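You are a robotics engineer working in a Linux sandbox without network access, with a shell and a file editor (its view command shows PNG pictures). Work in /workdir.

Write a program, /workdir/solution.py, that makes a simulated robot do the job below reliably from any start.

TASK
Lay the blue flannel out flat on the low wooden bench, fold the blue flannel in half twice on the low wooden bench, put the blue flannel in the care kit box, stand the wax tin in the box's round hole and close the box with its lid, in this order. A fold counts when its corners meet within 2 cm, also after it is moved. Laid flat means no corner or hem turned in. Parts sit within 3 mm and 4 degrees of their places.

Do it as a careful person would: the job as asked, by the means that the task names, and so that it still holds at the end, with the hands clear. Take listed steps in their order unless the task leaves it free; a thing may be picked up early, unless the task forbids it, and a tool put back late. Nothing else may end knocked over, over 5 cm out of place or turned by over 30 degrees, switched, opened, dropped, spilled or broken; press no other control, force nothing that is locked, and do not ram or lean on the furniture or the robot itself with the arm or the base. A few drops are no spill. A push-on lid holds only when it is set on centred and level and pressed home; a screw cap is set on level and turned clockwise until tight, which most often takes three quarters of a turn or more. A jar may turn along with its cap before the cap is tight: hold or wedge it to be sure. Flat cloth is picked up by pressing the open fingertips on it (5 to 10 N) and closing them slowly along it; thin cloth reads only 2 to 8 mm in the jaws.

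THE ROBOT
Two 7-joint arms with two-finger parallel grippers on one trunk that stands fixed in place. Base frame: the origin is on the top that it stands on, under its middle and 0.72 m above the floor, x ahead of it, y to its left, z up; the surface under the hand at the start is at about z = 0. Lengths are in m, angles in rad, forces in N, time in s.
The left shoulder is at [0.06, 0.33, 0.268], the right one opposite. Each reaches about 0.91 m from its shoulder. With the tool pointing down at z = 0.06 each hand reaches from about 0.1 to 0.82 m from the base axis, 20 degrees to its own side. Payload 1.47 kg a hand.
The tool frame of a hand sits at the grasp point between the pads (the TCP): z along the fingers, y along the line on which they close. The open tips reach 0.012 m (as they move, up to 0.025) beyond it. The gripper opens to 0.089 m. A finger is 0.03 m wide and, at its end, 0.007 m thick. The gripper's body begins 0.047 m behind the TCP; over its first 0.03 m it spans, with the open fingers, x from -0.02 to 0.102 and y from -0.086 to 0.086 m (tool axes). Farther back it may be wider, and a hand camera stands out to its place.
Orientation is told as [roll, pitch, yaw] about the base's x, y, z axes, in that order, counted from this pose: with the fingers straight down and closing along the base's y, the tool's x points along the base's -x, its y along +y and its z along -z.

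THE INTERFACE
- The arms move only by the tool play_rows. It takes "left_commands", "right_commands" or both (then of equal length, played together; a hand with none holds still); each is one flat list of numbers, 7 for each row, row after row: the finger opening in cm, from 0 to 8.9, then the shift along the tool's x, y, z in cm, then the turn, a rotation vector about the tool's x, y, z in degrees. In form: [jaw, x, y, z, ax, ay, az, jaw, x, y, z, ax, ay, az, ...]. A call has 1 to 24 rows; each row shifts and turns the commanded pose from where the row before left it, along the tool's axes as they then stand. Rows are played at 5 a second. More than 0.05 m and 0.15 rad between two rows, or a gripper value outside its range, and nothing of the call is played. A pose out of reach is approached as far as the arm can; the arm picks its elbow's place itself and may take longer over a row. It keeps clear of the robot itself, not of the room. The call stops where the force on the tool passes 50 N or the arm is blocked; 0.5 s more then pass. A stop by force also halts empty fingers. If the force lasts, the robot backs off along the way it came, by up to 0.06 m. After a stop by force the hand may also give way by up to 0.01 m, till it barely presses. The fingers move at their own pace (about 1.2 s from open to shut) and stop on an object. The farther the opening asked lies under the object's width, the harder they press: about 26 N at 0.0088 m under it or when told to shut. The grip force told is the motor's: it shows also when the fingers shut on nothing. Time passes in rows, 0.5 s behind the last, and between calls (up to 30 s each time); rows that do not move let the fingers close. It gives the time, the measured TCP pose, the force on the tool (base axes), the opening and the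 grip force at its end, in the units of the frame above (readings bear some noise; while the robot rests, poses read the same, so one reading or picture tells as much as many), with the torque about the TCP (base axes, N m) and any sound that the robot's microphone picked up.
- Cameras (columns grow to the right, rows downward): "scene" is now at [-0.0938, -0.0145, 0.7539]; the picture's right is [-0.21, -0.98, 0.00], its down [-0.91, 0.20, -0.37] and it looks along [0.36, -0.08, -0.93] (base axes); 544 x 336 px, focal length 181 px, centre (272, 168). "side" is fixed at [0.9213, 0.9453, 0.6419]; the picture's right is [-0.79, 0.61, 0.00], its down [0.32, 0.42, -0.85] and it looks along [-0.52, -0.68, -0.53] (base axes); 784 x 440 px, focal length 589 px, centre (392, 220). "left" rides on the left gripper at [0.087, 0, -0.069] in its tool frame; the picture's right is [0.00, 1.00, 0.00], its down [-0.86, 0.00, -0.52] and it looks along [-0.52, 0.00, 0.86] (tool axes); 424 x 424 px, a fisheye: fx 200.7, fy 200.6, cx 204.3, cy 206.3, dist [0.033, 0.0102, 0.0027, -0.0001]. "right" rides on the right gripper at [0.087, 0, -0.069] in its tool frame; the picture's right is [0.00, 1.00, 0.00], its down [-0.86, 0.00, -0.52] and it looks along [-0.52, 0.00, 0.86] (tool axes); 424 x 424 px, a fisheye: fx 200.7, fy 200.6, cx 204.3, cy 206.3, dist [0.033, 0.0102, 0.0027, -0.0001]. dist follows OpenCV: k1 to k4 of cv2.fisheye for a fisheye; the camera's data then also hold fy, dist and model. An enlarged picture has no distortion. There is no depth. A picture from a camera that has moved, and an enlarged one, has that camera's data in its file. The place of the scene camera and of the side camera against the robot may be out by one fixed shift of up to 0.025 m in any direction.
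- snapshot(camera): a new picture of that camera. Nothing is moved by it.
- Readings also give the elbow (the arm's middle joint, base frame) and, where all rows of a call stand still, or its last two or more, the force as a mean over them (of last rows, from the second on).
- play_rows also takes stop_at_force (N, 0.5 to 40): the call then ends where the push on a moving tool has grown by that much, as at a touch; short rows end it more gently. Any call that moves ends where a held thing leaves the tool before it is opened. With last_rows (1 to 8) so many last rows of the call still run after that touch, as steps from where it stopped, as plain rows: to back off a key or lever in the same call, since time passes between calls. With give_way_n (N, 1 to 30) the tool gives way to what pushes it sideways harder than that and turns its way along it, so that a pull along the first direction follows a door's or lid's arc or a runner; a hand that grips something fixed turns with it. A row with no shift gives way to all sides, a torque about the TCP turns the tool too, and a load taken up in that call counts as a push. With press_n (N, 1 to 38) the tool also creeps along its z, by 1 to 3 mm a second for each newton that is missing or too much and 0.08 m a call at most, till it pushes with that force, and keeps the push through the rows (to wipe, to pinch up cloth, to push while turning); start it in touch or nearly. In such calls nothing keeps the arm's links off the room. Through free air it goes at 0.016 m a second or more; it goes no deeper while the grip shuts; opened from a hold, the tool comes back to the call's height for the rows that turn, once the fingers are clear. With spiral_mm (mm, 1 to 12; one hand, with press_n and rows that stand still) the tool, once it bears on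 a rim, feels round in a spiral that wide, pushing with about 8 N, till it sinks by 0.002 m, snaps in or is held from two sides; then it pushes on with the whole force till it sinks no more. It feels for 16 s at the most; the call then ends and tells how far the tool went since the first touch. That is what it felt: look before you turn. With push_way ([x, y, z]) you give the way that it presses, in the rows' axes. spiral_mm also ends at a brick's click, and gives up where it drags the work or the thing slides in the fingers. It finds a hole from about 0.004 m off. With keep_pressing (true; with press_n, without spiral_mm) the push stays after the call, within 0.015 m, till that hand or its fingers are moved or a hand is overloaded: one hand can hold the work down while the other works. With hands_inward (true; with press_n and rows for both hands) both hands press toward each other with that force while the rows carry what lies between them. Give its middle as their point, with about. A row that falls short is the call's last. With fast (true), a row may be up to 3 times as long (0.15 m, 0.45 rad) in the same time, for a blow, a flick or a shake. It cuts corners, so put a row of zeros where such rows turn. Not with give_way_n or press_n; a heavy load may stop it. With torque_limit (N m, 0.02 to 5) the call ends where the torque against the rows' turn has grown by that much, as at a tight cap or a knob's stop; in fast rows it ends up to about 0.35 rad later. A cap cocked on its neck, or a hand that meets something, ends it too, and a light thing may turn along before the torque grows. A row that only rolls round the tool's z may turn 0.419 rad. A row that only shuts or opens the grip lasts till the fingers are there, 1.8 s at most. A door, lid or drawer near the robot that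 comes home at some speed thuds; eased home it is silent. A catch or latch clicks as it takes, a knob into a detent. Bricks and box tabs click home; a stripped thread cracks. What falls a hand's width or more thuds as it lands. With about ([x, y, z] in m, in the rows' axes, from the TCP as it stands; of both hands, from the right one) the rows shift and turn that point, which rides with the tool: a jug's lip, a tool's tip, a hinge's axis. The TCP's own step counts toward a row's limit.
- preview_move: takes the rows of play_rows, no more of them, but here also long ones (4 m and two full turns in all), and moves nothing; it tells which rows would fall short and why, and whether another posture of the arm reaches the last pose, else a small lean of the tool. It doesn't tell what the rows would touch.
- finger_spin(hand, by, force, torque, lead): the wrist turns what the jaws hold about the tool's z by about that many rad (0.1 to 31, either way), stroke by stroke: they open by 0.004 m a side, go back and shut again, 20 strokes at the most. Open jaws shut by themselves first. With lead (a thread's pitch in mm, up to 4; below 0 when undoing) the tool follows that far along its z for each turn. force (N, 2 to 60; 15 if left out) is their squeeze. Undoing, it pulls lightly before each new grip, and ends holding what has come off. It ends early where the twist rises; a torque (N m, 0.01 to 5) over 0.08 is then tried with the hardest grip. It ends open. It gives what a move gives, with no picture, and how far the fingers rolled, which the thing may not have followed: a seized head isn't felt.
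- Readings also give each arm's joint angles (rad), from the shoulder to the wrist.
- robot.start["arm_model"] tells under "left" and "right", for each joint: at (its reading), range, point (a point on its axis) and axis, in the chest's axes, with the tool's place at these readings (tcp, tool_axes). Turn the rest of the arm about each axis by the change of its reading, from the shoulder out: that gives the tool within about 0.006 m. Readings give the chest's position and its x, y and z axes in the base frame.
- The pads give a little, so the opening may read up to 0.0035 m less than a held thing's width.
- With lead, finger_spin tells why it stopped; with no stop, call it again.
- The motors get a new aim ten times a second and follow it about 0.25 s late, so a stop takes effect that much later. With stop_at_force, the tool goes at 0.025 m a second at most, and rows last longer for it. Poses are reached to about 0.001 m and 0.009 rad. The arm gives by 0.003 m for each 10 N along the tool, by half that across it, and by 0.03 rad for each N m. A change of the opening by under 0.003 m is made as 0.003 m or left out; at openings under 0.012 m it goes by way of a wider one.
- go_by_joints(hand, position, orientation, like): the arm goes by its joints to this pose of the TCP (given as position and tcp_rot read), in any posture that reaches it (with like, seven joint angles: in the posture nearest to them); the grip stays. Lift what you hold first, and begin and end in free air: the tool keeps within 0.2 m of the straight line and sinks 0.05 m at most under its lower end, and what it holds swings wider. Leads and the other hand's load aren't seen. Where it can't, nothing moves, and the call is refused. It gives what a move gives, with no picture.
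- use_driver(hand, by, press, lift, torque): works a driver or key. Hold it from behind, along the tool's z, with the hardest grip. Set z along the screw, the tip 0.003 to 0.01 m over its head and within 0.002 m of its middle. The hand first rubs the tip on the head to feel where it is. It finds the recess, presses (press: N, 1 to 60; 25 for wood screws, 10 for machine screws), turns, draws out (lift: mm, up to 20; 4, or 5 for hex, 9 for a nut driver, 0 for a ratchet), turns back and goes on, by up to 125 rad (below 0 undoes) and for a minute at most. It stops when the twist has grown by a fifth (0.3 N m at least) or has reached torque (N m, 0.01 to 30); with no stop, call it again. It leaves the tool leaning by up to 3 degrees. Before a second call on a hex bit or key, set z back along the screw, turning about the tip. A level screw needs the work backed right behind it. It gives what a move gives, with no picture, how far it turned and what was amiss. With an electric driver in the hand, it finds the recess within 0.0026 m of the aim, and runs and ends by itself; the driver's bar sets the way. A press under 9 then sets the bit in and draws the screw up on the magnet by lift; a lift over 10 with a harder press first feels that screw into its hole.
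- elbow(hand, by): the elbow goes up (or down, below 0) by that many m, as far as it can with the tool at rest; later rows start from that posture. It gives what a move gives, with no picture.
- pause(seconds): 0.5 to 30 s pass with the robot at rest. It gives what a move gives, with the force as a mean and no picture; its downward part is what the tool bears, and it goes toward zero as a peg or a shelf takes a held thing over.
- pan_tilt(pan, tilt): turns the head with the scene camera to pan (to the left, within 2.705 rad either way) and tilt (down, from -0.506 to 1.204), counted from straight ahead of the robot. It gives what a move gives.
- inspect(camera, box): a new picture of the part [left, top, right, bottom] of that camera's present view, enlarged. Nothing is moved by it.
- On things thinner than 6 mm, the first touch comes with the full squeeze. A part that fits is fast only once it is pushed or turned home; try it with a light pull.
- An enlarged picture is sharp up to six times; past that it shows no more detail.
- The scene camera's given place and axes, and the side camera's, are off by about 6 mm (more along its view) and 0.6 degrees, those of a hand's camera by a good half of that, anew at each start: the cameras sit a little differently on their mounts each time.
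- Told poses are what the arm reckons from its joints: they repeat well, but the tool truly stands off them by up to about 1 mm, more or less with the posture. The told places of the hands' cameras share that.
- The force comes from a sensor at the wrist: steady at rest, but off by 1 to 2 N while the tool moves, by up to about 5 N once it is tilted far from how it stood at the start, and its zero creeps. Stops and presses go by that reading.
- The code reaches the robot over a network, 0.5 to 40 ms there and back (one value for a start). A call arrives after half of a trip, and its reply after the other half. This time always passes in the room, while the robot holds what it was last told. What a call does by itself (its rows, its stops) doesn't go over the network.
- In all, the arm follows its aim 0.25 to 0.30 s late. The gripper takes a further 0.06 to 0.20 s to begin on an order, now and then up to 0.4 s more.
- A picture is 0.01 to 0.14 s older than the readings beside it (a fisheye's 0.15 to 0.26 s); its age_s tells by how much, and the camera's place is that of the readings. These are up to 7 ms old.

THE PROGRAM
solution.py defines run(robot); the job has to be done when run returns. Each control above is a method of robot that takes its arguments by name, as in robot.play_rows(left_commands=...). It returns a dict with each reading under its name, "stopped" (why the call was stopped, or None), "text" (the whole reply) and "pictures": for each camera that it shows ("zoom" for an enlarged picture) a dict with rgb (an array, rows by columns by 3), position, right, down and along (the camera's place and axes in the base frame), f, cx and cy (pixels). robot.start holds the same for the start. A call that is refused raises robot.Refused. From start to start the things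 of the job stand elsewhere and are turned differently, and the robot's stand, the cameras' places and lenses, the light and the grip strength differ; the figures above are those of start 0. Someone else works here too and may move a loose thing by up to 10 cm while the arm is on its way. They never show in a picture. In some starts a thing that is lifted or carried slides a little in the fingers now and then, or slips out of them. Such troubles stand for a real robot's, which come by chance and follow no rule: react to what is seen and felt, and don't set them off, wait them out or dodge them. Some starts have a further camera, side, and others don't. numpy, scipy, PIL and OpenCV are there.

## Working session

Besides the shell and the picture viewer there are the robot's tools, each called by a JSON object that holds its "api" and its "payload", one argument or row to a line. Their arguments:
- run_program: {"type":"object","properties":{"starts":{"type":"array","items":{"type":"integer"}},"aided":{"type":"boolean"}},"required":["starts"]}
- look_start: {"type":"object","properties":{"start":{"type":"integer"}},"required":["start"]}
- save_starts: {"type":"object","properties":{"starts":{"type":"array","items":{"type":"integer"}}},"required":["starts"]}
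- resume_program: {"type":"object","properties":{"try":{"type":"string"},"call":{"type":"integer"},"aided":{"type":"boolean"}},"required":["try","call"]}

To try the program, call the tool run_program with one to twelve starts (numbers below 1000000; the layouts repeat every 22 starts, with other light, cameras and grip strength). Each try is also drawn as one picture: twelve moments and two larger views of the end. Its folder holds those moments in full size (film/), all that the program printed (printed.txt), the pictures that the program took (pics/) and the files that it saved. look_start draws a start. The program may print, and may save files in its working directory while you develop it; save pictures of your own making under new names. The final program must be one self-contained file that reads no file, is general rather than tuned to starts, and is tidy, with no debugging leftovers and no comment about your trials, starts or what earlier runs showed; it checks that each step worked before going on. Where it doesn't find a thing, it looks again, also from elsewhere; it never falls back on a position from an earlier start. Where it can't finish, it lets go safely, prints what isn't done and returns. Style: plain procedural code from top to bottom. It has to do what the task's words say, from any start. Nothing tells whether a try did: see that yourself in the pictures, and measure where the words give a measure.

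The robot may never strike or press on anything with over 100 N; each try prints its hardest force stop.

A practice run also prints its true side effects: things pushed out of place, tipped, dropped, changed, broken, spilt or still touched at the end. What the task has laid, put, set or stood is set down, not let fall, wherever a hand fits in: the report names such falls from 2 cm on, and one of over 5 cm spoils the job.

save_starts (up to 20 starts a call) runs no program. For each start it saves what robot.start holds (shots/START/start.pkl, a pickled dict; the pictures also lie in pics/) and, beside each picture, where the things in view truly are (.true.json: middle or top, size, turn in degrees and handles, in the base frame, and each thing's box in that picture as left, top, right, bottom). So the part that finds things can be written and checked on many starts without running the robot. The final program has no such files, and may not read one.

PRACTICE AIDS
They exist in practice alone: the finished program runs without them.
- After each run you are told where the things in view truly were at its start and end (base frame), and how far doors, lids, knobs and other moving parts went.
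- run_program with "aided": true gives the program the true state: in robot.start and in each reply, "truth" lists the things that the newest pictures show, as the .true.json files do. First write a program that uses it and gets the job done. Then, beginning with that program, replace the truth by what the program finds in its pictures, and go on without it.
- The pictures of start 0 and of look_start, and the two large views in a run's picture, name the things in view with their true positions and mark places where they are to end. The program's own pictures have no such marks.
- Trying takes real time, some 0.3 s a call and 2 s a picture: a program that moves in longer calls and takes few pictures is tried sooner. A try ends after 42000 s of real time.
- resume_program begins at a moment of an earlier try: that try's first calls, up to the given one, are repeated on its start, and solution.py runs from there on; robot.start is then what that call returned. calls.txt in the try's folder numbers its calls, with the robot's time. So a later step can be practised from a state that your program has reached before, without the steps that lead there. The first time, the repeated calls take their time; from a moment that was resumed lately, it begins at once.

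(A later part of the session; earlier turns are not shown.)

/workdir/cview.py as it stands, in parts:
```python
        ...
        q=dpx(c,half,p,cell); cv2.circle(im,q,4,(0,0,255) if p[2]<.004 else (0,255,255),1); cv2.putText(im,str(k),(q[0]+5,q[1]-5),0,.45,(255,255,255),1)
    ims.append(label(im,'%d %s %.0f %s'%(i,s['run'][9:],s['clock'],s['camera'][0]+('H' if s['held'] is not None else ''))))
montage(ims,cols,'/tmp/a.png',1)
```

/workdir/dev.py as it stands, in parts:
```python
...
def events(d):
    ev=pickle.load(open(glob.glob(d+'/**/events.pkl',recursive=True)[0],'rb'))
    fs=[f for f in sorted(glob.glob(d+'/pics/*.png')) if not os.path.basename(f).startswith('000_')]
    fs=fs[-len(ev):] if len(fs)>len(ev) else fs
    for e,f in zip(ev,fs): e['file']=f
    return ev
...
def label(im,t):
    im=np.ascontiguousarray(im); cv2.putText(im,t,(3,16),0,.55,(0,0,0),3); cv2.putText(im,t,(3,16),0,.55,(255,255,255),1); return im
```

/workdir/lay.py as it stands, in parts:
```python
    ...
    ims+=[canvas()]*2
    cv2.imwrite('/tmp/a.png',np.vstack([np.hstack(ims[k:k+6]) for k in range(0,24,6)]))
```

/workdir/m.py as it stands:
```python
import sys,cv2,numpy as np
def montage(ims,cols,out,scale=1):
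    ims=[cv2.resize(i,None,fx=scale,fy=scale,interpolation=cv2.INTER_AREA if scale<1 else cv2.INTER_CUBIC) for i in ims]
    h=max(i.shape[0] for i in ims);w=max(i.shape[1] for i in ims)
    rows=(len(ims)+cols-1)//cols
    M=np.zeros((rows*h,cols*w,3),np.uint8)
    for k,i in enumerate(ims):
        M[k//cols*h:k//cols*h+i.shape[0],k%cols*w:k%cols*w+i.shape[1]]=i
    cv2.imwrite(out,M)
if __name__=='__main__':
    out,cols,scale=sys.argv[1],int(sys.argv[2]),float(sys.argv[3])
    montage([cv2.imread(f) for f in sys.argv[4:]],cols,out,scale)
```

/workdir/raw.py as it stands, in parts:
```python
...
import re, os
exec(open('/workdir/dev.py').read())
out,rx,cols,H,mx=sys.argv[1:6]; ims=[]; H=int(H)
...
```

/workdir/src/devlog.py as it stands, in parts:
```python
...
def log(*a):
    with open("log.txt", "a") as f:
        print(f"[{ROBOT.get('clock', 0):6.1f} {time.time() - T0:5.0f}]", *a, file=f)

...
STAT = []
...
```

{"api": "run_program", "payload": {
  "starts": [0,1,2,3,4,5,6,7,8,9,10,11],
  "aided": true
}}

```text
start 0: the program ran to its end; ended at 258 s after 160 calls; force stops 0; side effects: none; picture: runs/029_start0/film.png
truly, at the start (base frame, m): blue flannel middle [0.418, 0.038, 0.019], its own corners [[0.378, -0.034, 0.003], [0.475, 0.015, 0.002], [0.465, 0.14, 0.003], [0.331, 0.003, 0.003]], 28% lying open; low wooden bench top [0.297, 0.099, 0.0], turned 45.0 degrees; care kit box inside top [0.711, 0.159, 0.005], turned 45.0 degrees; red wax tin middle [0.146, -0.088, 0.016], turned 47.0 degrees; maple box lid middle [0.263, -0.256, 0.018], turned 51.0 degrees; care kit box middle [0.686, 0.184, 0.022], turned 45.0 degrees
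truly, at the end (base frame, m): blue flannel middle [0.411, -0.013, 0.006], its own corners [[0.301, -0.014, 0.008], [0.341, -0.01, 0.001], [0.34, 0.065, 0.003], [0.353, 0.063, 0.007]], 31% lying open; low wooden bench top [0.297, 0.099, 0.0], turned 45.0 degrees; care kit box inside top [0.711, 0.159, 0.005], turned 45.0 degrees; red wax tin middle [0.146, -0.088, 0.016], turned 47.0 degrees; maple box lid middle [0.263, -0.256, 0.018], turned 51.0 degrees
k 0
real 1966

start 1: the program ran to its end; ended at 297 s after 186 calls; force stops 0; side effects: none; picture: runs/029_start1/film.png
truly, at the start (base frame, m): blue flannel middle [0.445, 0.057, 0.017], its own corners [[0.433, -0.042, 0.017], [0.512, 0.041, 0.001], [0.443, 0.183, 0.001], [0.349, 0.013, 0.002]], 29% lying open; low wooden bench top [0.297, 0.17, 0.0], turned 45.0 degrees; care kit box inside top [0.711, 0.23, 0.005], turned 45.0 degrees; red wax tin middle [0.124, -0.018, 0.016], turned 48.0 degrees; maple box lid middle [0.24, -0.173, 0.018], turned -57.0 degrees
truly, at the end (base frame, m): blue flannel middle [0.463, 0.086, 0.002], its own corners [[0.424, -0.087, 0.001], [0.657, 0.077, 0.001], [0.467, 0.293, 0.001], [0.271, 0.083, 0.011]], 91% lying open; low wooden bench top [0.297, 0.17, 0.0], turned 45.0 degrees; care kit box inside top [0.711, 0.23, 0.005], turned 45.0 degrees; red wax tin middle [0.124, -0.018, 0.016], turned 48.0 degrees; maple box lid middle [0.24, -0.173, 0.018], turned -57.0 degrees; care kit box middle [0.686, 0.254, 0.022], turned 45.0 degrees
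k 1
real 2122

start 2: the program ran to its end; ended at 262 s after 179 calls; force stops 0; side effects: none; picture: runs/029_start2/film.png
truly, at the start (base frame, m): blue flannel middle [0.432, 0.044, 0.019], its own corners [[0.438, -0.043, 0.002], [0.503, 0.033, 0.002], [0.438, 0.136, 0.011], [0.352, -0.022, 0.003]], 28% lying open; low wooden bench top [0.297, 0.17, 0.0], turned 45.0 degrees; care kit box inside top [0.711, 0.23, 0.005], turned 45.0 degrees; red wax tin middle [0.129, -0.005, 0.016], turned 31.0 degrees; maple box lid middle [0.242, -0.192, 0.018], turned -38.0 degrees; care kit box middle [0.686, 0.254, 0.022], turned 45.0 degrees
truly, at the end (base frame, m): blue flannel middle [0.453, 0.081, 0.004], its own corners [[0.474, -0.113, 0.003], [0.646, 0.085, 0.001], [0.432, 0.282, 0.001], [0.288, 0.049, 0.005]], 85% lying open; low wooden bench top [0.297, 0.17, 0.0], turned 45.0 degrees; care kit box inside top [0.711, 0.23, 0.005], turned 45.0 degrees; red wax tin middle [0.129, -0.005, 0.016], turned 31.0 degrees; maple box lid middle [0.242, -0.192, 0.018], turned -38.0 degrees; care kit box middle [0.686, 0.254, 0.022], turned 45.0 degrees
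k 2
real 2238

start 3: the program ran to its end; ended at 311 s after 206 calls; force stops 0; side effects: none; picture: runs/029_start3/film.png
truly, at the start (base frame, m): blue flannel middle [0.4, 0.069, 0.018], its own corners [[0.364, 0.0, 0.001], [0.463, 0.044, 0.002], [0.459, 0.157, 0.008], [0.289, 0.061, 0.003]], 29% lying open; low wooden bench top [0.297, 0.17, 0.0], turned 45.0 degrees; care kit box inside top [0.711, 0.23, 0.005], turned 45.0 degrees; red wax tin middle [0.145, -0.007, 0.016], turned 48.0 degrees; maple box lid middle [0.27, -0.169, 0.018], turned 124.0 degrees
truly, at the end (base frame, m): blue flannel middle [0.475, 0.078, 0.005], its own corners [[0.63, 0.125, 0.002], [0.461, -0.114, 0.002], [0.268, 0.089, 0.004], [0.507, 0.246, 0.001]], 82% lying open; low wooden bench top [0.297, 0.17, 0.0], turned 45.0 degrees; care kit box inside top [0.711, 0.23, 0.005], turned 45.0 degrees; red wax tin middle [0.145, -0.007, 0.016], turned 48.0 degrees; maple box lid middle [0.27, -0.169, 0.018], turned 124.0 degrees; care kit box middle [0.686, 0.254, 0.022], turned 45.0 degrees
k 3
real 2632

start 4: the program ran to its end; ended at 266 s after 178 calls; force stops 0; side effects: none; picture: runs/029_start4/film.png
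truly, at the start (base frame, m): blue flannel middle [0.422, 0.048, 0.018], its own corners [[0.391, -0.03, 0.001], [0.489, 0.018, 0.002], [0.463, 0.152, 0.001], [0.304, 0.021, 0.003]], 30% lying open; low wooden bench top [0.297, 0.17, 0.0], turned 45.0 degrees; care kit box inside top [0.711, 0.23, 0.005], turned 45.0 degrees; red wax tin middle [0.112, -0.02, 0.016], turned 52.0 degrees; maple box lid middle [0.215, -0.185, 0.018], turned 138.0 degrees
truly, at the end (base frame, m): blue flannel middle [0.452, 0.029, 0.004], its own corners [[0.375, 0.084, 0.004], [0.375, 0.097, 0.003], [0.382, 0.108, 0.001], [0.383, 0.087, 0.008]], 28% lying open; low wooden bench top [0.297, 0.17, 0.0], turned 45.0 degrees; care kit box inside top [0.711, 0.23, 0.005], turned 45.0 degrees; red wax tin middle [0.112, -0.02, 0.016], turned 52.0 degrees; maple box lid middle [0.215, -0.185, 0.018], turned 138.0 degrees; care kit box middle [0.686, 0.254, 0.022], turned 45.0 degrees
k 4
real 2124

start 5: the program ran to its end; ended at 261 s after 163 calls; force stops 0; side effects: none; picture: runs/029_start5/film.png
truly, at the start (base frame, m): blue flannel middle [0.444, -0.025, 0.018], its own corners [[0.41, -0.104, 0.007], [0.509, -0.055, 0.002], [0.454, 0.104, 0.001], [0.348, -0.061, 0.003]], 28% lying open; low wooden bench top [0.262, 0.134, 0.0], turned 45.0 degrees; care kit box inside top [0.675, 0.194, 0.005], turned 45.0 degrees; red wax tin middle [0.093, -0.043, 0.016], turned 56.0 degrees; maple box lid middle [0.226, -0.195, 0.018], turned -42.0 degrees; care kit box middle [0.651, 0.219, 0.022], turned 45.0 degrees
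truly, at the end (base frame, m): blue flannel middle [0.312, 0.219, 0.002], its own corners [[0.33, 0.014, 0.003], [0.5, 0.228, 0.001], [0.324, 0.39, 0.001], [0.11, 0.208, 0.003]], 94% lying open; low wooden bench top [0.262, 0.134, 0.0], turned 45.0 degrees; care kit box inside top [0.679, 0.196, 0.005], turned 44.0 degrees; red wax tin middle [0.093, -0.043, 0.016], turned 56.0 degrees; maple box lid middle [0.226, -0.195, 0.018], turned -42.0 degrees; care kit box middle [0.655, 0.221, 0.022], turned 44.0 degrees
k 5
real 1783

start 6: the program ran to its end; ended at 301 s after 205 calls; force stops 0; side effects: none; picture: runs/029_start6/film.png
truly, at the start (base frame, m): blue flannel middle [0.403, 0.004, 0.016], its own corners [[0.372, -0.074, 0.001], [0.463, -0.011, 0.002], [0.434, 0.118, 0.001], [0.284, -0.06, 0.001]], 35% lying open; low wooden bench top [0.332, 0.134, 0.0], turned 45.0 degrees; care kit box inside top [0.746, 0.194, 0.005], turned 45.0 degrees; red wax tin middle [0.157, -0.056, 0.016], turned 46.0 degrees; maple box lid middle [0.31, -0.206, 0.019], turned 157.0 degrees
truly, at the end (base frame, m): blue flannel middle [0.364, 0.179, 0.004], its own corners [[0.184, 0.19, 0.017], [0.34, -0.01, 0.001], [0.566, 0.176, 0.003], [0.353, 0.364, 0.001]], 84% lying open; low wooden bench top [0.332, 0.134, 0.0], turned 45.0 degrees; care kit box inside top [0.746, 0.194, 0.005], turned 45.0 degrees; red wax tin middle [0.157, -0.056, 0.016], turned 46.0 degrees; maple box lid middle [0.311, -0.206, 0.018], turned 157.0 degrees
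k 6
real 2542

start 7: the program ran to its end; ended at 270 s after 178 calls; force stops 0; side effects: none; picture: runs/029_start7/film.png
truly, at the start (base frame, m): blue flannel middle [0.428, 0.034, 0.019], its own corners [[0.406, -0.042, 0.001], [0.485, 0.033, 0.002], [0.453, 0.134, 0.003], [0.337, -0.018, 0.003]], 28% lying open; low wooden bench top [0.297, 0.17, 0.0], turned 45.0 degrees; care kit box inside top [0.711, 0.23, 0.005], turned 45.0 degrees; red wax tin middle [0.124, -0.022, 0.016], turned 55.0 degrees; maple box lid middle [0.24, -0.205, 0.018], turned 54.0 degrees; care kit box middle [0.686, 0.254, 0.022], turned 45.0 degrees
truly, at the end (base frame, m): blue flannel middle [0.362, 0.148, 0.002], its own corners [[0.34, -0.056, 0.001], [0.564, 0.136, 0.004], [0.413, 0.319, 0.001], [0.186, 0.146, 0.001]], 90% lying open; low wooden bench top [0.297, 0.17, 0.0], turned 45.0 degrees; care kit box inside top [0.711, 0.23, 0.005], turned 45.0 degrees; red wax tin middle [0.124, -0.022, 0.016], turned 55.0 degrees; maple box lid middle [0.24, -0.205, 0.018], turned 54.0 degrees; care kit box middle [0.686, 0.254, 0.022], turned 45.0 degrees
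k 7
real 2128

start 8: the program ran to its end; ended at 278 s after 183 calls; force stops 0; side effects: none; picture: runs/029_start8/film.png
truly, at the start (base frame, m): blue flannel middle [0.428, 0.118, 0.017], its own corners [[0.395, 0.039, 0.005], [0.496, 0.082, 0.002], [0.485, 0.217, 0.001], [0.314, 0.088, 0.004]], 33% lying open; low wooden bench top [0.297, 0.17, 0.0], turned 45.0 degrees; care kit box inside top [0.711, 0.23, 0.005], turned 45.0 degrees; red wax tin middle [0.125, -0.038, 0.016], turned 53.0 degrees; maple box lid middle [0.244, -0.195, 0.018], turned -40.0 degrees; care kit box middle [0.686, 0.254, 0.022], turned 45.0 degrees
truly, at the end (base frame, m): blue flannel middle [0.471, 0.063, 0.002], its own corners [[0.459, -0.129, 0.001], [0.665, 0.056, 0.001], [0.477, 0.271, 0.001], [0.281, 0.059, 0.011]], 90% lying open; low wooden bench top [0.297, 0.17, 0.0], turned 45.0 degrees; care kit box inside top [0.711, 0.23, 0.005], turned 45.0 degrees; red wax tin middle [0.125, -0.038, 0.016], turned 53.0 degrees; maple box lid middle [0.244, -0.195, 0.018], turned -40.0 degrees; care kit box middle [0.686, 0.254, 0.022], turned 45.0 degrees
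k 8
real 2096

start 9: the program ran to its end; ended at 138 s after 93 calls; force stops 0; side effects: none; picture: runs/029_start9/film.png
truly, at the start (base frame, m): blue flannel middle [0.452, 0.018, 0.017], its own corners [[0.446, -0.073, 0.01], [0.518, 0.008, 0.001], [0.46, 0.121, 0.001], [0.353, -0.056, 0.002]], 30% lying open; low wooden bench top [0.297, 0.17, 0.0], turned 45.0 degrees; care kit box inside top [0.711, 0.23, 0.005], turned 45.0 degrees; red wax tin middle [0.13, -0.007, 0.016], turned 59.0 degrees; maple box lid middle [0.264, -0.189, 0.018], turned -18.0 degrees; care kit box middle [0.686, 0.254, 0.022], turned 45.0 degrees
truly, at the end (base frame, m): blue flannel middle [0.653, 0.163, 0.037], its own corners [[0.625, 0.095, 0.002], [0.646, 0.178, 0.006], [0.583, 0.119, 0.001], [0.662, 0.111, 0.03]], 19% lying open; low wooden bench top [0.297, 0.17, 0.0], turned 45.0 degrees; care kit box inside top [0.711, 0.23, 0.005], turned 45.0 degrees; red wax tin middle [0.13, -0.007, 0.016], turned 59.0 degrees; maple box lid middle [0.264, -0.189, 0.018], turned -18.0 degrees; care kit box middle [0.686, 0.254, 0.022], turned 45.0 degrees
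k 9
real 1334

start 10: the program ran to its end; ended at 309 s after 200 calls; force stops 0; side effects: none; picture: runs/029_start10/film.png
truly, at the start (base frame, m): blue flannel middle [0.425, 0.058, 0.017], its own corners [[0.41, -0.025, 0.001], [0.492, 0.045, 0.002], [0.458, 0.158, 0.017], [0.316, -0.005, 0.004]], 32% lying open; low wooden bench top [0.297, 0.099, 0.0], turned 45.0 degrees; care kit box inside top [0.711, 0.159, 0.005], turned 45.0 degrees; red wax tin middle [0.132, -0.084, 0.016], turned 35.0 degrees; maple box lid middle [0.3, -0.265, 0.018], turned 140.0 degrees; care kit box middle [0.686, 0.184, 0.022], turned 45.0 degrees
truly, at the end (base frame, m): blue flannel middle [0.312, 0.162, 0.002], its own corners [[0.309, -0.049, 0.001], [0.505, 0.162, 0.011], [0.317, 0.364, 0.003], [0.11, 0.157, 0.005]], 99% lying open; low wooden bench top [0.297, 0.099, 0.0], turned 45.0 degrees; care kit box inside top [0.711, 0.159, 0.005], turned 45.0 degrees; red wax tin middle [0.132, -0.084, 0.016], turned 35.0 degrees; maple box lid middle [0.3, -0.265, 0.018], turned 140.0 degrees
k 10
real 2269

start 11: the program ran to its end; ended at 272 s after 181 calls; force stops 0; side effects: none; picture: runs/029_start11/film.png
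truly, at the start (base frame, m): blue flannel middle [0.455, 0.08, 0.018], its own corners [[0.439, -0.001, 0.006], [0.512, 0.077, 0.001], [0.465, 0.193, 0.001], [0.364, 0.019, 0.004]], 30% lying open; low wooden bench top [0.297, 0.17, 0.0], turned 45.0 degrees; care kit box inside top [0.711, 0.23, 0.005], turned 45.0 degrees; red wax tin middle [0.124, -0.026, 0.016], turned 47.0 degrees; maple box lid middle [0.26, -0.179, 0.018], turned 114.0 degrees; care kit box middle [0.686, 0.254, 0.022], turned 45.0 degrees
truly, at the end (base frame, m): blue flannel middle [0.489, 0.07, 0.002], its own corners [[0.467, -0.125, 0.001], [0.667, 0.064, 0.001], [0.505, 0.275, 0.001], [0.286, 0.078, 0.003]], 92% lying open; low wooden bench top [0.297, 0.17, 0.0], turned 45.0 degrees; care kit box inside top [0.711, 0.23, 0.005], turned 45.0 degrees; red wax tin middle [0.124, -0.026, 0.016], turned 47.0 degrees; maple box lid middle [0.26, -0.179, 0.018], turned 114.0 degrees; care kit box middle [0.686, 0.254, 0.022], turned 45.0 degrees
k 11
real 2040
```

```bash
cd /workdir && cat > st.sh <<'E'
#!/bin/bash
# usage: st.sh NNN [width]
for d in $(ls -d runs/$1_start* | sort -t t -k3 -n); do echo "== ${d#*_}"; sed -n '/STAT/,$p' $d/log.txt | grep -v '^ *$' | grep -v STAT | sed 's/sNone/s-/; s/!! the flannel would not lie as it should/LIMIT/; s/drag0 / /g; s/pair//g' | cut -c1-${2:-230}; done
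E
chmod +x st.sh; ./st.sh 029
```

```text
== start0
 26s s- a0.29 [ 60 109] o0.28 z56: (l2* r3)drag32 l3.2 r2.9 span275 
 91s s- a0.85 [226 257 286 291] o0.83 z27: hem233 
 112s s- a0.92 [248 277 287 295] o0.91 z15: hem276 
 132s s- a0.96 [256 290 295 295] o0.95 z18: hem262 
 155s s- a0.99 [285 288 294 297] o0.98 z10: hem287 
 176s s0 a1.01 [290 291 293 296] o1.00 z8: way-63 turn-22 tip0.35 l2.9/r2.9 l2.9/r2.9 
 214s s1 a0.52 [ 7 16] o0.51 z11: way4 turn-22 tip0.55 tq0.08/-0.10 tq-0.05/0.08 sym123,-120,-126,112 l11.2/r9.6 l11.2 r9.9 l11.2/r9.9 LIMIT
== start1
 31s s- a0.30 [102 116] o0.29 z60: (l2* r3)drag32 l2.9 r2.9 span264 
 102s s- a0.90 [234 247 283 286] o0.89 z10: hem263 
 122s s- a0.90 [229 253 283 291] o0.89 z10: hem262 
 142s s- a0.91 [235 253 282 295] o0.90 z12: hem265 
 162s s- a0.91 [234 253 283 295] o0.90 z12: hem265 
 185s s- a0.90 [236 248 282 288] o0.89 z9: hem265 
 205s s- a0.91 [228 254 281 294] o0.89 z6: (lx r0*)drag10 r2.9 (l1 rx*) l2.9 span280 LIMIT
== start2
 31s s- a0.28 [ 89 100] o0.28 z64: (l2 r3*)drag8 r2.8 l2.1 span238 
 101s s- a0.70 [191 234 256 260] o0.68 z45: (l1* r0) l2.8 r1.8 (l1* r0) r2.8 span220 
 188s s- a0.83 [226 251 283 288] o0.81 z35: (l2* rx)drag36 l2.8 !! no second corner can be taken LIMIT
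== start3
 29s s- a0.30 [ 97 108] o0.29 z58: (l2* r3)drag83 l3.2 (lx* r3) r2.9 span220 
 110s s- a0.61 [195 218 218 238] o0.58 z42: (l0* r3) l0.0 
 142s s- a0.61 [194 212 219 239] o0.59 z40: (l0* r3) l2.4 r3.6 span220 
 206s s- a0.53 [154 161 248 259] o0.51 z46: shake l2.9 
 235s s- a0.35 [71 84] o0.34 z37: (l0 r1*) r2.9 l2.9 span280 LIMIT
== start4
 27s s- a0.30 [101 109] o0.30 z57: (l2* r3)drag54 l2.9 (l2* r3) r2.9 span275 
 106s s- a0.98 [284 286 286 295] o0.97 z11: hem283 !! stopped in row 2 (left hand): the arm was blocked (arm near the robot's body);  
 149s s- a0.99 [282 290 291 293] o0.98 z8: hem284 
 169s s- a0.99 [289 290 293 297] o0.99 z10: hem287 
 189s s0 a0.99 [287 294 295 296] o0.99 z7: way-55 turn-22 tip0.35 l2.9/r2.9 l2.9/r2.9 
 224s s1 a0.52 [ 4 15] o0.52 z14: way-3 turn-38 tip0.55 tq-0.15/0.09 tq-0.05/-0.04 sym124,-119,-125,121 l9.9/r9.3 l9.9 r5.5 l9.3/r3.5 LIMIT
== start5
 27s s- a0.28 [ 76 111] o0.28 z54: (l2* r3)drag33 l2.9 r2.9 span264 
 100s s- a0.97 [274 286 288 291] o0.97 z15: hem273 
 119s s- a0.96 [279 284 284 291] o0.95 z15: hem294 
 141s s- a0.97 [265 289 291 294] o0.96 z15: hem276 
 161s s- a0.93 [265 267 291 293] o0.92 z20: hem261 
 182s s- a0.96 [256 283 290 294] o0.96 z15: hem285 
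 200s s- a0.97 [259 281 290 295] o0.97 z15: (lx* r3) l6.4 refused !! the right hand was stopped on its way: the right hand fell short LIMIT
== start6
 29s s- a0.35 [ 89 111] o0.35 z52: (l2* rx)drag190 l3.5 (lx* r3) r2.7 span264 
 112s s- a0.91 [244 288 289 294] o0.90 z24: hem245 
 132s s0 a1.00 [291 292 293 295] o0.99 z8: hem292 
 151s s0 a1.00 [288 292 297 297] o0.99 z6: way-51 turn0 tip0.35 l2.7/r2.7 l2.7/r2.7 
 186s s1 a0.52 [7 8] o0.51 z10: way-6 turn-45 tip0.55 tq-0.10/0.05 tq-0.02/-0.01 sym122,-122,-125,118 l10.7/r6.5 l9.5 l2.7/r4.7 
 226s s- a0.31 [81] o0.30 z30: (l3* r0)drag101 l3.2 (lx* r0) r6.7 span238 LIMIT
== start7
 30s s- a0.28 [ 73 106] o0.28 z55: (l2* r3)drag30 l3.3 r5.9 span258 
 99s s- a0.77 [217 254 265 288] o0.76 z29: (l1* r0) l2.6 r2.3 span275 
 161s s- a0.92 [235 277 284 288] o0.89 z20: hem269 
 182s s- a0.91 [234 271 280 291] o0.89 z15: (l2* r3) l2.6 r2.6 span275 
 251s s- a0.91 [229 254 282 294] o0.90 z17: hem258 LIMIT
== start8
 31s s- a0.33 [ 95 110] o0.33 z54: (l2* rx)drag180 l2.7 (lx* r3) r3.2 span275 
 114s s- a0.93 [247 271 276 290] o0.91 z16: hem263 !! the left hand fell short 
 152s s- a0.96 [255 277 284 293] o0.95 z15: hem285 
 174s s- a0.98 [258 280 295 298] o0.96 z21: hem263 !! the left hand fell short 
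 209s s- a0.98 [256 275 290 296] o0.97 z15: (l1* r0) l2.7 r2.7 span270 LIMIT
== start9
 26s s- a0.30 [ 95 109] o0.30 z62: (l2* r3) l0.0 
 62s s- a0.28 [ 93 108] o0.30 z57: (l2* r3) l8.7 r2.3 slip !! the left hand fell short !! the left hand was stopped on its way: stopped (right hand): the held thing left the tool; 
== start10
 27s s- a0.32 [ 96 108] o0.32 z53: (l2 r3*) r2.7 l2.0 span264 
 109s s- a0.85 [215 265 272 292] o0.83 z26: (l1* r0) l2.4 r2.7 span270 
 169s s- a0.90 [235 244 279 285] o0.88 z8: hem257 
 188s s- a0.89 [226 256 279 281] o0.89 z11: hem260 
 207s s- a0.89 [230 249 281 290] o0.89 z8: hem262 
 225s s- a0.86 [231 249 280 282] o0.88 z8: hem262 
 244s s- a0.74 [221 248 286 291] o0.77 z6: (l2* r3) l2.7 r2.7 span270 LIMIT
== start11
 32s s- a0.30 [ 78 107] o0.30 z55: (l2* r3)drag21 l2.5 r2.5 span264 
 96s s- a0.98 [280 286 289 292] o0.97 z10: hem280 
 116s s0 a1.00 [289 294 296 296] o1.00 z9: hem297 
 134s s- a1.00 [289 293 295 295] o1.00 z9: hem294 
 152s s- a1.00 [287 294 294 295] o0.99 z9: hem293 
 170s s- a1.00 [287 294 294 296] o1.00 z9: hem293 
 189s s- a1.00 [288 291 294 295] o0.99 z9: (l1* rx)drag256 l7.3 (lx* r0) r2.5 span270 LIMIT
```

```bash
cd /workdir && cat raw.py | head -30; cat > seq.py <<'E'
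"""seq.py rundir t0 t1 tagregex cols height : montage of pictures in a time window"""
exec(open('/workdir/dev.py').read())
import re
ims=[]
for spec in sys.argv[4:]:
    d,t0,t1=spec.split(':'); d='runs/'+d.replace('_','_start')
    for e in events(d):
        if float(t0)<=e['clock']<=float(t1) and re.fullmatch(sys.argv[1],e['tag']):
            im=cv2.imread(e['file']); H=int(sys.argv[3])
            if e['camera']=='side' and im.shape[1]>im.shape[0]*1.4: c=(im.shape[1]-int(im.shape[0]*1.4))//2; im=im[:,c:im.shape[1]-c]
            im=cv2.resize(im,(int(im.shape[1]*H/im.shape[0]),H),interpolation=cv2.INTER_AREA); ims.append(label(im,'%s %.0f %s'%(d[14:],e['clock'],e['tag'])))
n=int(sys.argv[2]); rows=[np.hstack(ims[k:k+n]) for k in range(0,len(ims),n)]; W=max(r.shape[1] for r in rows)
cv2.imwrite('/tmp/a.png',np.vstack([np.pad(r,((0,0),(0,W-r.shape[1]),(0,0))) for r in rows])); print(len(ims))
E
python3 seq.py 'gathered|fold.*' 5 300 029_0:214:260 029_4:224:270 029_6:186:224
```

```text
# raw pictures: raw.py out tagregex cols height [maxper] rundirs...
import re, os
exec(open('/workdir/dev.py').read())
out,rx,cols,H,mx=sys.argv[1:6]; ims=[]; H=int(H)
for d in sys.argv[6:]:
    n=0
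    for e in events(d):
        if re.search(rx,e['tag']) and n<int(mx):
            n+=1; im=cv2.imread(e['file']); h,w=im.shape[:2]; m=0 if os.environ.get("FULL") else max((w-h)//2,0)
            ims.append(label(cv2.resize(im[:,m:w-m],(H*(w-2*m)//h,H),interpolation=cv2.INTER_AREA),d.split('start')[-1]+' '+e['tag']+' %.0f'%e['clock']))
montage(ims,int(cols),out,1)
15
```

View /tmp/a.png

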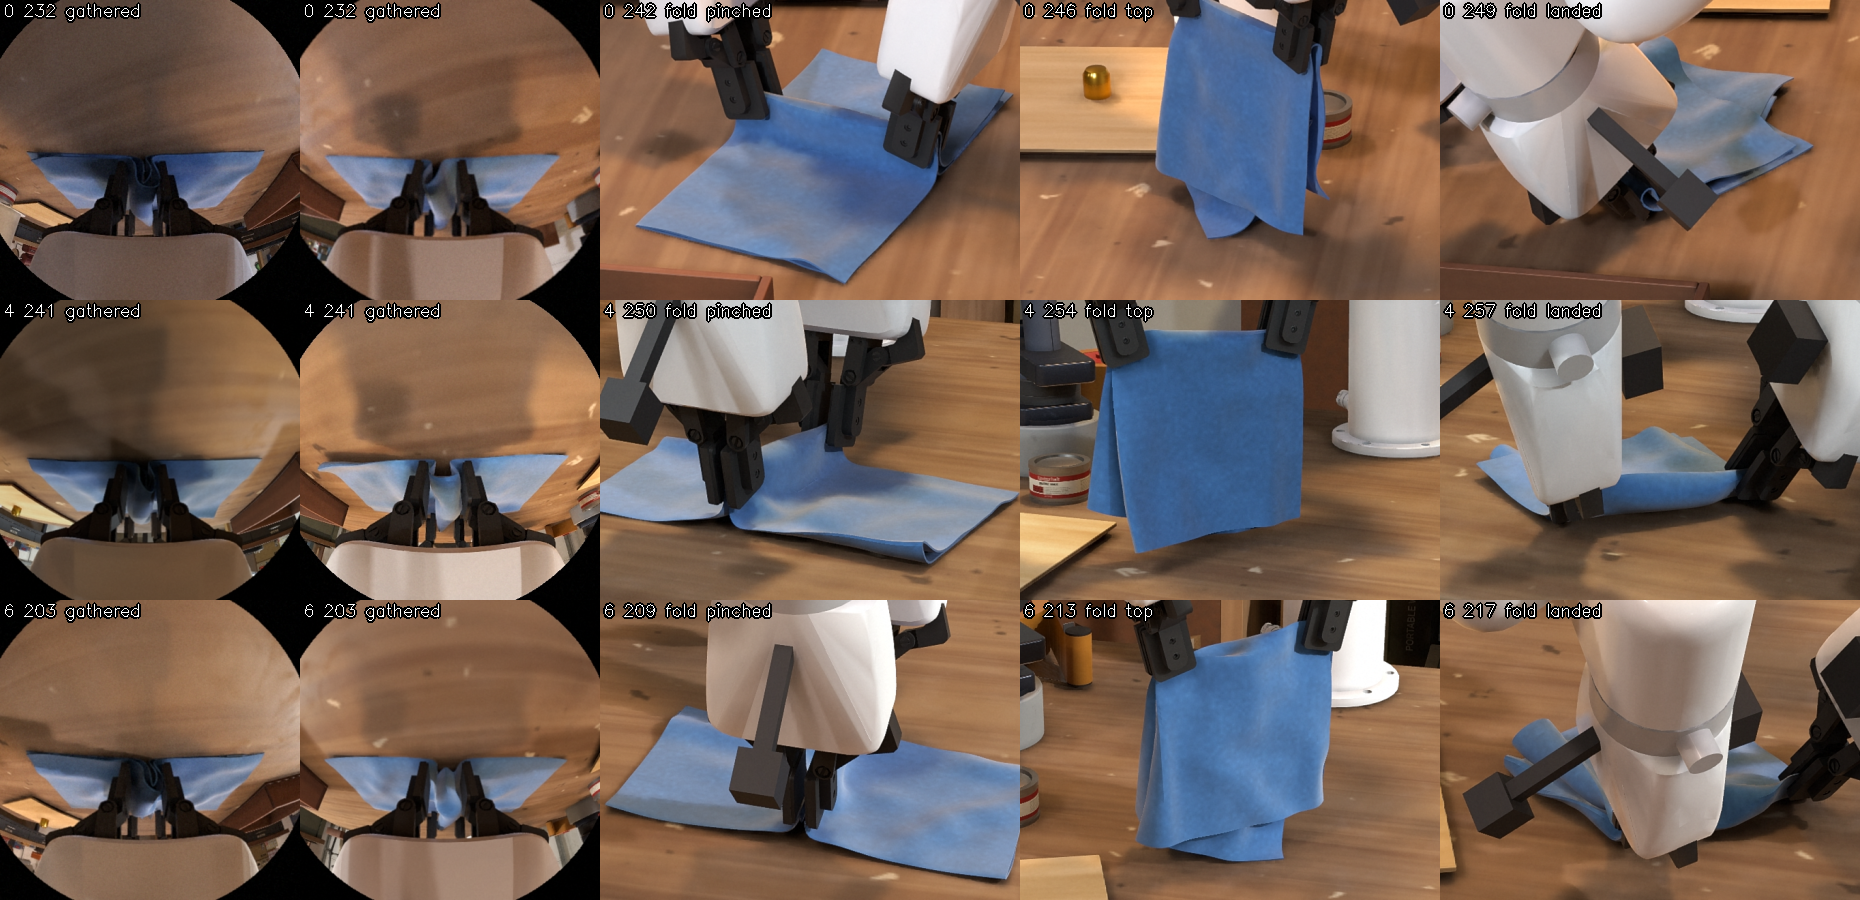

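```bash
cd /workdir && python3 - <<'E'
exec(open('/workdir/dev.py').read())
ims=[]
for d in (0,4,6):
    for e in events('runs/029_start%d'%d):
        if e['tag']=='gathered':
            im=cv2.imread(e['file']).astype(np.float32)[195:335,135:275]; im=255*(im/np.percentile(im,99)).clip(0,1)**0.6
            ims.append(label(cv2.resize(im.astype(np.uint8),(300,300),interpolation=cv2.INTER_CUBIC),'%d %s'%(d,e['camera'])))
top=np.hstack(ims); ims=[]
for d,t in ((0,246),(0,249),(6,213)):
    for e in events('runs/029_start%d'%d):
        if abs(e['clock']-t)<1 and e['camera']=='side':
            im=cv2.imread(e['file']); h,w=im.shape[:2]; im=im[:,(w-int(h*1.3))//2:][:,:int(h*1.3)]; ims.append(cv2.resize(im,(600,460)))
cv2.imwrite('/tmp/a.png',np.vstack([top,np.hstack(ims)]))
E
grep -h "fold top\|fold pinched\|fold landed" runs/029_start{0,4,6}/log.txt | awk '$2+0>200 || $1 ~ /\[ *2/' | cut -c1-170
```

```text
[ 200.4  1515] fold top true [[0.173, 0.13, 0.018], [0.443, 0.25, 0.021], [0.445, 0.266, 0.02], [0.181, 0.145, 0.019]] 0.166 0.09
[ 204.8  1591] fold landed true [[0.206, 0.062, 0.001], [0.474, 0.193, 0.001], [0.478, 0.198, 0.001], [0.218, 0.067, 0.011]] 0.022 0.5
[ 242.1  1859] fold pinched true [[0.233, 0.072, 0.001], [0.448, 0.183, 0.001], [0.451, 0.188, 0.002], [0.244, 0.076, 0.01]] 0.035 0.43
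[ 245.5  1890] fold top true [[0.258, -0.002, 0.001], [0.323, 0.0, 0.001], [0.279, 0.063, 0.017], [0.251, 0.059, 0.036]] 0.167 0.11
[ 249.0  1926] fold landed true [[0.302, -0.014, 0.008], [0.341, -0.01, 0.001], [0.34, 0.065, 0.003], [0.353, 0.063, 0.007]] 0.032 0.3
[ 207.6  1658] fold pinched true [[0.384, -0.067, 0.001], [0.544, 0.183, 0.002], [0.335, 0.334, 0.001], [0.172, 0.084, 0.001]] 0.019 0.9
[ 211.6  1729] fold top true [[0.197, 0.137, 0.017], [0.444, 0.285, 0.025], [0.449, 0.304, 0.018], [0.2, 0.145, 0.021]] 0.166 0.1
[ 215.2  1785] fold landed true [[0.242, 0.079, 0.001], [0.488, 0.238, 0.001], [0.487, 0.253, 0.003], [0.244, 0.082, 0.002]] 0.022 0.51
[ 250.2  2002] fold pinched true [[0.272, 0.085, 0.001], [0.466, 0.229, 0.001], [0.466, 0.239, 0.003], [0.275, 0.088, 0.003]] 0.041 0.41
[ 253.9  2049] fold top true [[0.301, 0.09, 0.015], [0.298, 0.101, 0.016], [0.304, 0.113, 0.019], [0.294, 0.095, 0.028]] 0.173 0.06
[ 257.3  2087] fold landed true [[0.375, 0.085, 0.004], [0.375, 0.097, 0.003], [0.382, 0.108, 0.001], [0.384, 0.088, 0.008]] 0.033 0.27
[ 208.9  1867] fold pinched true [[0.264, 0.107, 0.001], [0.457, 0.252, 0.001], [0.456, 0.257, 0.001], [0.267, 0.11, 0.005]] 0.039 0.42
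[ 213.2  1928] fold top true [[0.309, 0.093, 0.001], [0.332, 0.087, 0.001], [0.307, 0.14, 0.026], [0.299, 0.144, 0.03]] 0.174 0.09
[ 216.6  1977] fold landed true [[0.331, 0.089, 0.001], [0.337, 0.078, 0.001], [0.385, 0.135, 0.001], [0.39, 0.141, 0.005]] 0.032 0.28
```

View /tmp/a.png

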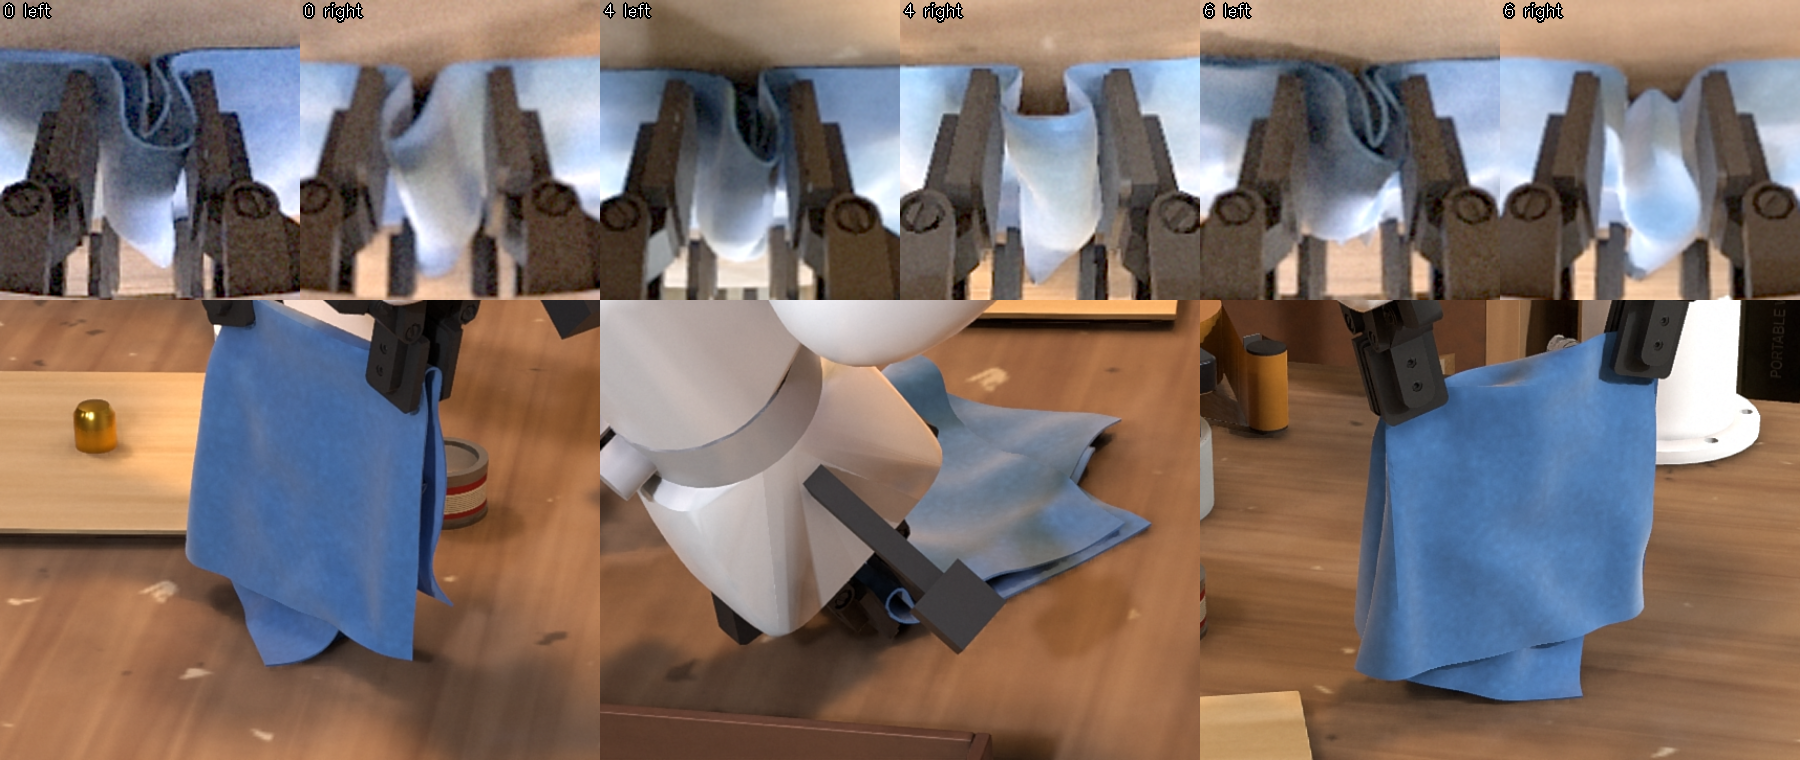

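```bash
cd /workdir && ls runs | tr '\n' ' ' | sed 's/_start/:/g' | cut -c1-900; echo; cat src/e6.py | cut -c1-220; for f in runs/02[2-7]_start*/; do echo $f $(tail -n 3 $f/printed.txt | tr '\n' ' ' | cut -c1-330); done | head -50
```

```text
003:4 004:1 004:20 004:6 004:9 005:2 006:0 006:1 006:10 006:11 006:12 006:13 006:2 006:3 006:4 006:5 006:7 006:8 007:0 007:1 007:10 007:11 007:12 007:13 007:2 007:3 007:4 007:5 007:7 007:8 008:0 008:14 008:15 008:16 008:17 008:18 008:19 008:20 008:21 008:6 008:7 008:9 009:18 010:18 011:18 012:18 013:18 014:18 015:18 016:18 017:18 018:18 019:18 020:18 021:18 022:18 023:18 024:18 025:18 026:18 027:18 028:0 028:1 028:10 028:11 028:2 028:3 028:4 028:5 028:6 028:7 028:8 028:9 029:0 029:1 029:10 029:11 029:2 029:3 029:4 029:5 029:6 029:7 029:8 029:9 


ORDER = XORDER

def free_hands():
    for hand in HANDS:
        if JAW[hand] == 0 and holds(hand):
            move({hand: changed(measured(hand), z=0.008)}, step=0.02, stop_at_force=6)
    let_go(HANDS, 0.07)

def true_pair(view, used, hem):
    t = truth("blue flannel")
    found = tips_of(view)
    tips = []
    for k in range(4):
        c = np.array(t["own_corners"][k])
        near = min(found, key=lambda tip: np.linalg.norm(tip["point"] - c[:2]))
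        off = np.linalg.norm(near["point"] - c[:2])
        cost = off * 100 * (off > 0.006) + max(abs(near["angle"] - 88) - 10, 0) / 15 + near["creased"] * 10 + 0.3 * (k in used)
        tips.append({"k": k, "cost": cost, "point": c[:2], "inward": near["inward"] if off < 0.015 else unit(view["centre"] - c[:2])})
    log("costs", [round(t["cost"], 2) for t in tips])
    pairs = [(tips[k], tips[(k + d) % 4]) for k in range(4) for d in (1, -1)]
    pairs = [(2, 3)] if not used else [(a["k"], b["k"]) for a, b in sorted(pairs, key=lambda p: p[0]["cost"] + p[1]["cost"] - 3 * pair_room(p[0]["point"], p[1]["point"])) if pair_room(a["point"], b["point"]) > -0.01]
    for a, b in pairs:
        pair = {"left": dict(tips[a]), "right": dict(tips[b])}
        d = tips[b]["point"] - tips[a]["point"]
        if hem and np.linalg.norm(d) > 0.265:
            pair["left"]["hem"], pair["right"]["hem"] = unit(d), -unit(d)
        if used and min(finger_room(corner_grip(t, 0, 0.04, 0.016)) for t in pair.values()) < 0.002:
            continue
        first = "left" if not used or tips[a]["cost"] < tips[b]["cost"] else "right"
        plan = spread_plan(pair, view["centre"], first)
        if plan:
            STAT.append("pair%d%d%s" % (a, b, "h" * ("hem" in pair["left"])))
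            return pair, first, plan
    raise Trouble("no pair")

def cloth_part(k):
    view = see_flannel(0.33, "heap")
    gaps = np.array([shapes_gap(p[None] + rectangle((0, 0), 0, (0.001, 0.001)), things()[1]) for p in view["outline"][::3]])
    log("gap to lid", gaps.min())
    if gaps.min() < 0.012:
        STAT.append("draw")
        draw_out(true_pair(view, [], False)[0]["left"], view["outline"][::3][gaps.argmin()])
        locate("lid")
        view = see_flannel(0.39, "drawn")
        circle_flannel(view["outline"])
    used, good = [], 0
    for attempt in range(4):
        try:
            tips, first, plan = true_pair(view, used, attempt > 0)
            used = [tips[h]["k"] for h in HANDS]
            spread(tips, first, plan)
        except Trouble as e:
            STAT.append(str(e)[:60])
            free_hands()
        view = see_flannel(0.39, "flat")
        d, o = cloth_stat("flat")
        if attempt == 0 and V["twice"]:
            continue
        if d[0] > 0.24 and o > 0.85:
            c = corners_of(view)
            for pair in ((0, 2), (1, 3)) if V["diag"] else max([((0, 1), (2, 3)), ((1, 2), (3, 0))], key=lambda ps: min(max(pair_room(c[a], c[b]), pair_room(c[b], c[a])) for a, b in ps)):
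                smooth(c, pair)
            view = see_flannel(0.39, "smooth")
            d, o = cloth_stat("smooth")
            if d[0] > 0.275:
                break
    else:
        raise Trouble("not flat")
    fold_first(corners_of(view))
    view = see_flannel(0.37, "fold1"); cloth_stat("fold1")
    way = fold_second(corners_of(view))
    locate("box")
    view = see_flannel(0.25, "fold2"); cloth_stat("fold2")
    into_box(corners_of(view), way)
    see_flannel(0.27, "boxed"); cloth_stat("boxed")

def run(robot):
    ROBOT.update(robot.start, robot=robot)
    k = int(np.argmin(np.linalg.norm(np.array(ORDER) - robot.start["left_position"], axis=1)))
    V.update(hem=(0.0, 0.006, -0.004)[k % 3], taut=(0.7, 1.5)[k // 2 % 2], twice=k % 2 == 0, diag=k // 3 % 2, hang=0.136, open2=(0.05, 0.06)[k % 2], end=0.05, boxpress=(0, 3)[k // 2 % 2], strip=k % 2)
    log(k, V); print(k, *V.values())
    for part in (survey, lambda: cloth_part(k), stand_tin, close_box):
        try:
            part()
        except Trouble as e:
            STAT.append(str(e)[:100]); log(traceback.format_exc())
            free_hands()
        except Exception:
            log(traceback.format_exc()); STAT.append(traceback.format_exc()[-120:])
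            free_hands()
    print(*STAT, "real", round(time.time() - T0))
runs/022_start18/ l3.7 r4.7 fold2[ 7 10 11 11 14 16] o0.27 z20 l4.7 4.0 4.0 4.0 4.0 4.0 boxed[ 11 28 35 190 190 192] o0.27 z60 real 885
runs/023_start18/ fold1[ 5 9 292 296 298 302] o0.52 z14 the hands have no room to fold real 19
runs/024_start18/ l3.7 r4.3 fold2[ 4 4 8 18 20 21] o0.27 z27 l6.5 4.0 4.0 4.0 4.0 4.0 boxed[2 3 5 6 7 7] o0.26 z20 real 723
runs/025_start18/ fold1[ 5 9 292 296 298 302] o0.52 z14 l3.7 r2.8 r3.1 r7.1 fold2[18 22 28 40 50 67] o0.29 z28 real 1017
runs/026_start18/ fold1[ 5 9 292 296 298 302] o0.52 z14 l2.8 r2.5 fold2[ 29 69 72 98 123 152] o0.36 z26 real 593
runs/027_start18/ l4.7/r9.9 fold2[ 2 5 7 19 20 21] o0.26 z26 l2.5 2.5 2.5 2.5 2.5 2.5 boxed[ 4 7 17 18 18 18] o0.28 z32 real 756
```

```bash
cd /workdir && python3 seq.py 'taut' 6 215 029_{0,1,2,3,4,5,6,7,8,10,11}:0:400; grep -h "span" runs/029_start{0,1,2,3,5,6,7,10,11}/log.txt | grep -v " s" | head -0;  for i in 0 1 2 3 5 6 7 10 11; do grep -h "\] span" runs/029_start$i/log.txt | sed "s/^/$i /" | cut -c1-100; done
```

```text
22
0 [  76.8   669] span 0.275 [-0.07  0.14 -0.04  0.18  0.14  0.21  0.81]
1 [  87.5   760] span 0.264 [0.35 0.21 0.32 0.64 2.65]
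1 [ 282.6  2040] span 0.28 [ 0.07  0.18 -0.04 -0.    0.07  0.21  0.6   2.51]
2 [  86.2   768] span 0.238 [0.42 1.13]
2 [ 173.5  1760] span 0.22 [0.99]
3 [  96.8   972] span 0.22 [1.77]
3 [ 192.1  1831] span 0.22 [11.31]
3 [ 298.8  2555] span 0.28 [ 0.04 -0.14  0.07 -0.04  0.11  0.28  0.42  2.23]
5 [  84.6   756] span 0.264 [-0.14  0.21 -0.14  0.14  0.85]
6 [  98.1   945] span 0.264 [-0.04 -0.04  0.18  0.32  0.74]
6 [ 288.0  2461] span 0.238 [0.04 3.29]
7 [  84.3   753] span 0.258 [-0.    0.25  0.11  0.64]
7 [ 147.2  1360] span 0.275 [0.25 0.14 0.04 0.18 0.14 0.42 2.65]
7 [ 236.4  1988] span 0.275 [-0.11 -0.04  0.04  0.07  0.14  0.14  1.34]
10 [  94.4   840] span 0.264 [ 0.14 -0.14  0.28  0.35  1.17]
10 [ 155.7  1413] span 0.27 [-0.   -0.11  0.04 -0.18  0.11  1.31]
10 [ 296.4  2191] span 0.27 [-0.07 -0.04 -0.35  0.07  0.04  1.56]
11 [  81.1   674] span 0.264 [-0.32  0.04  0.07  0.21  0.46]
11 [ 259.6  1966] span 0.27 [-0.32 -0.11 -0.18  0.07 -0.18  1.17]
```

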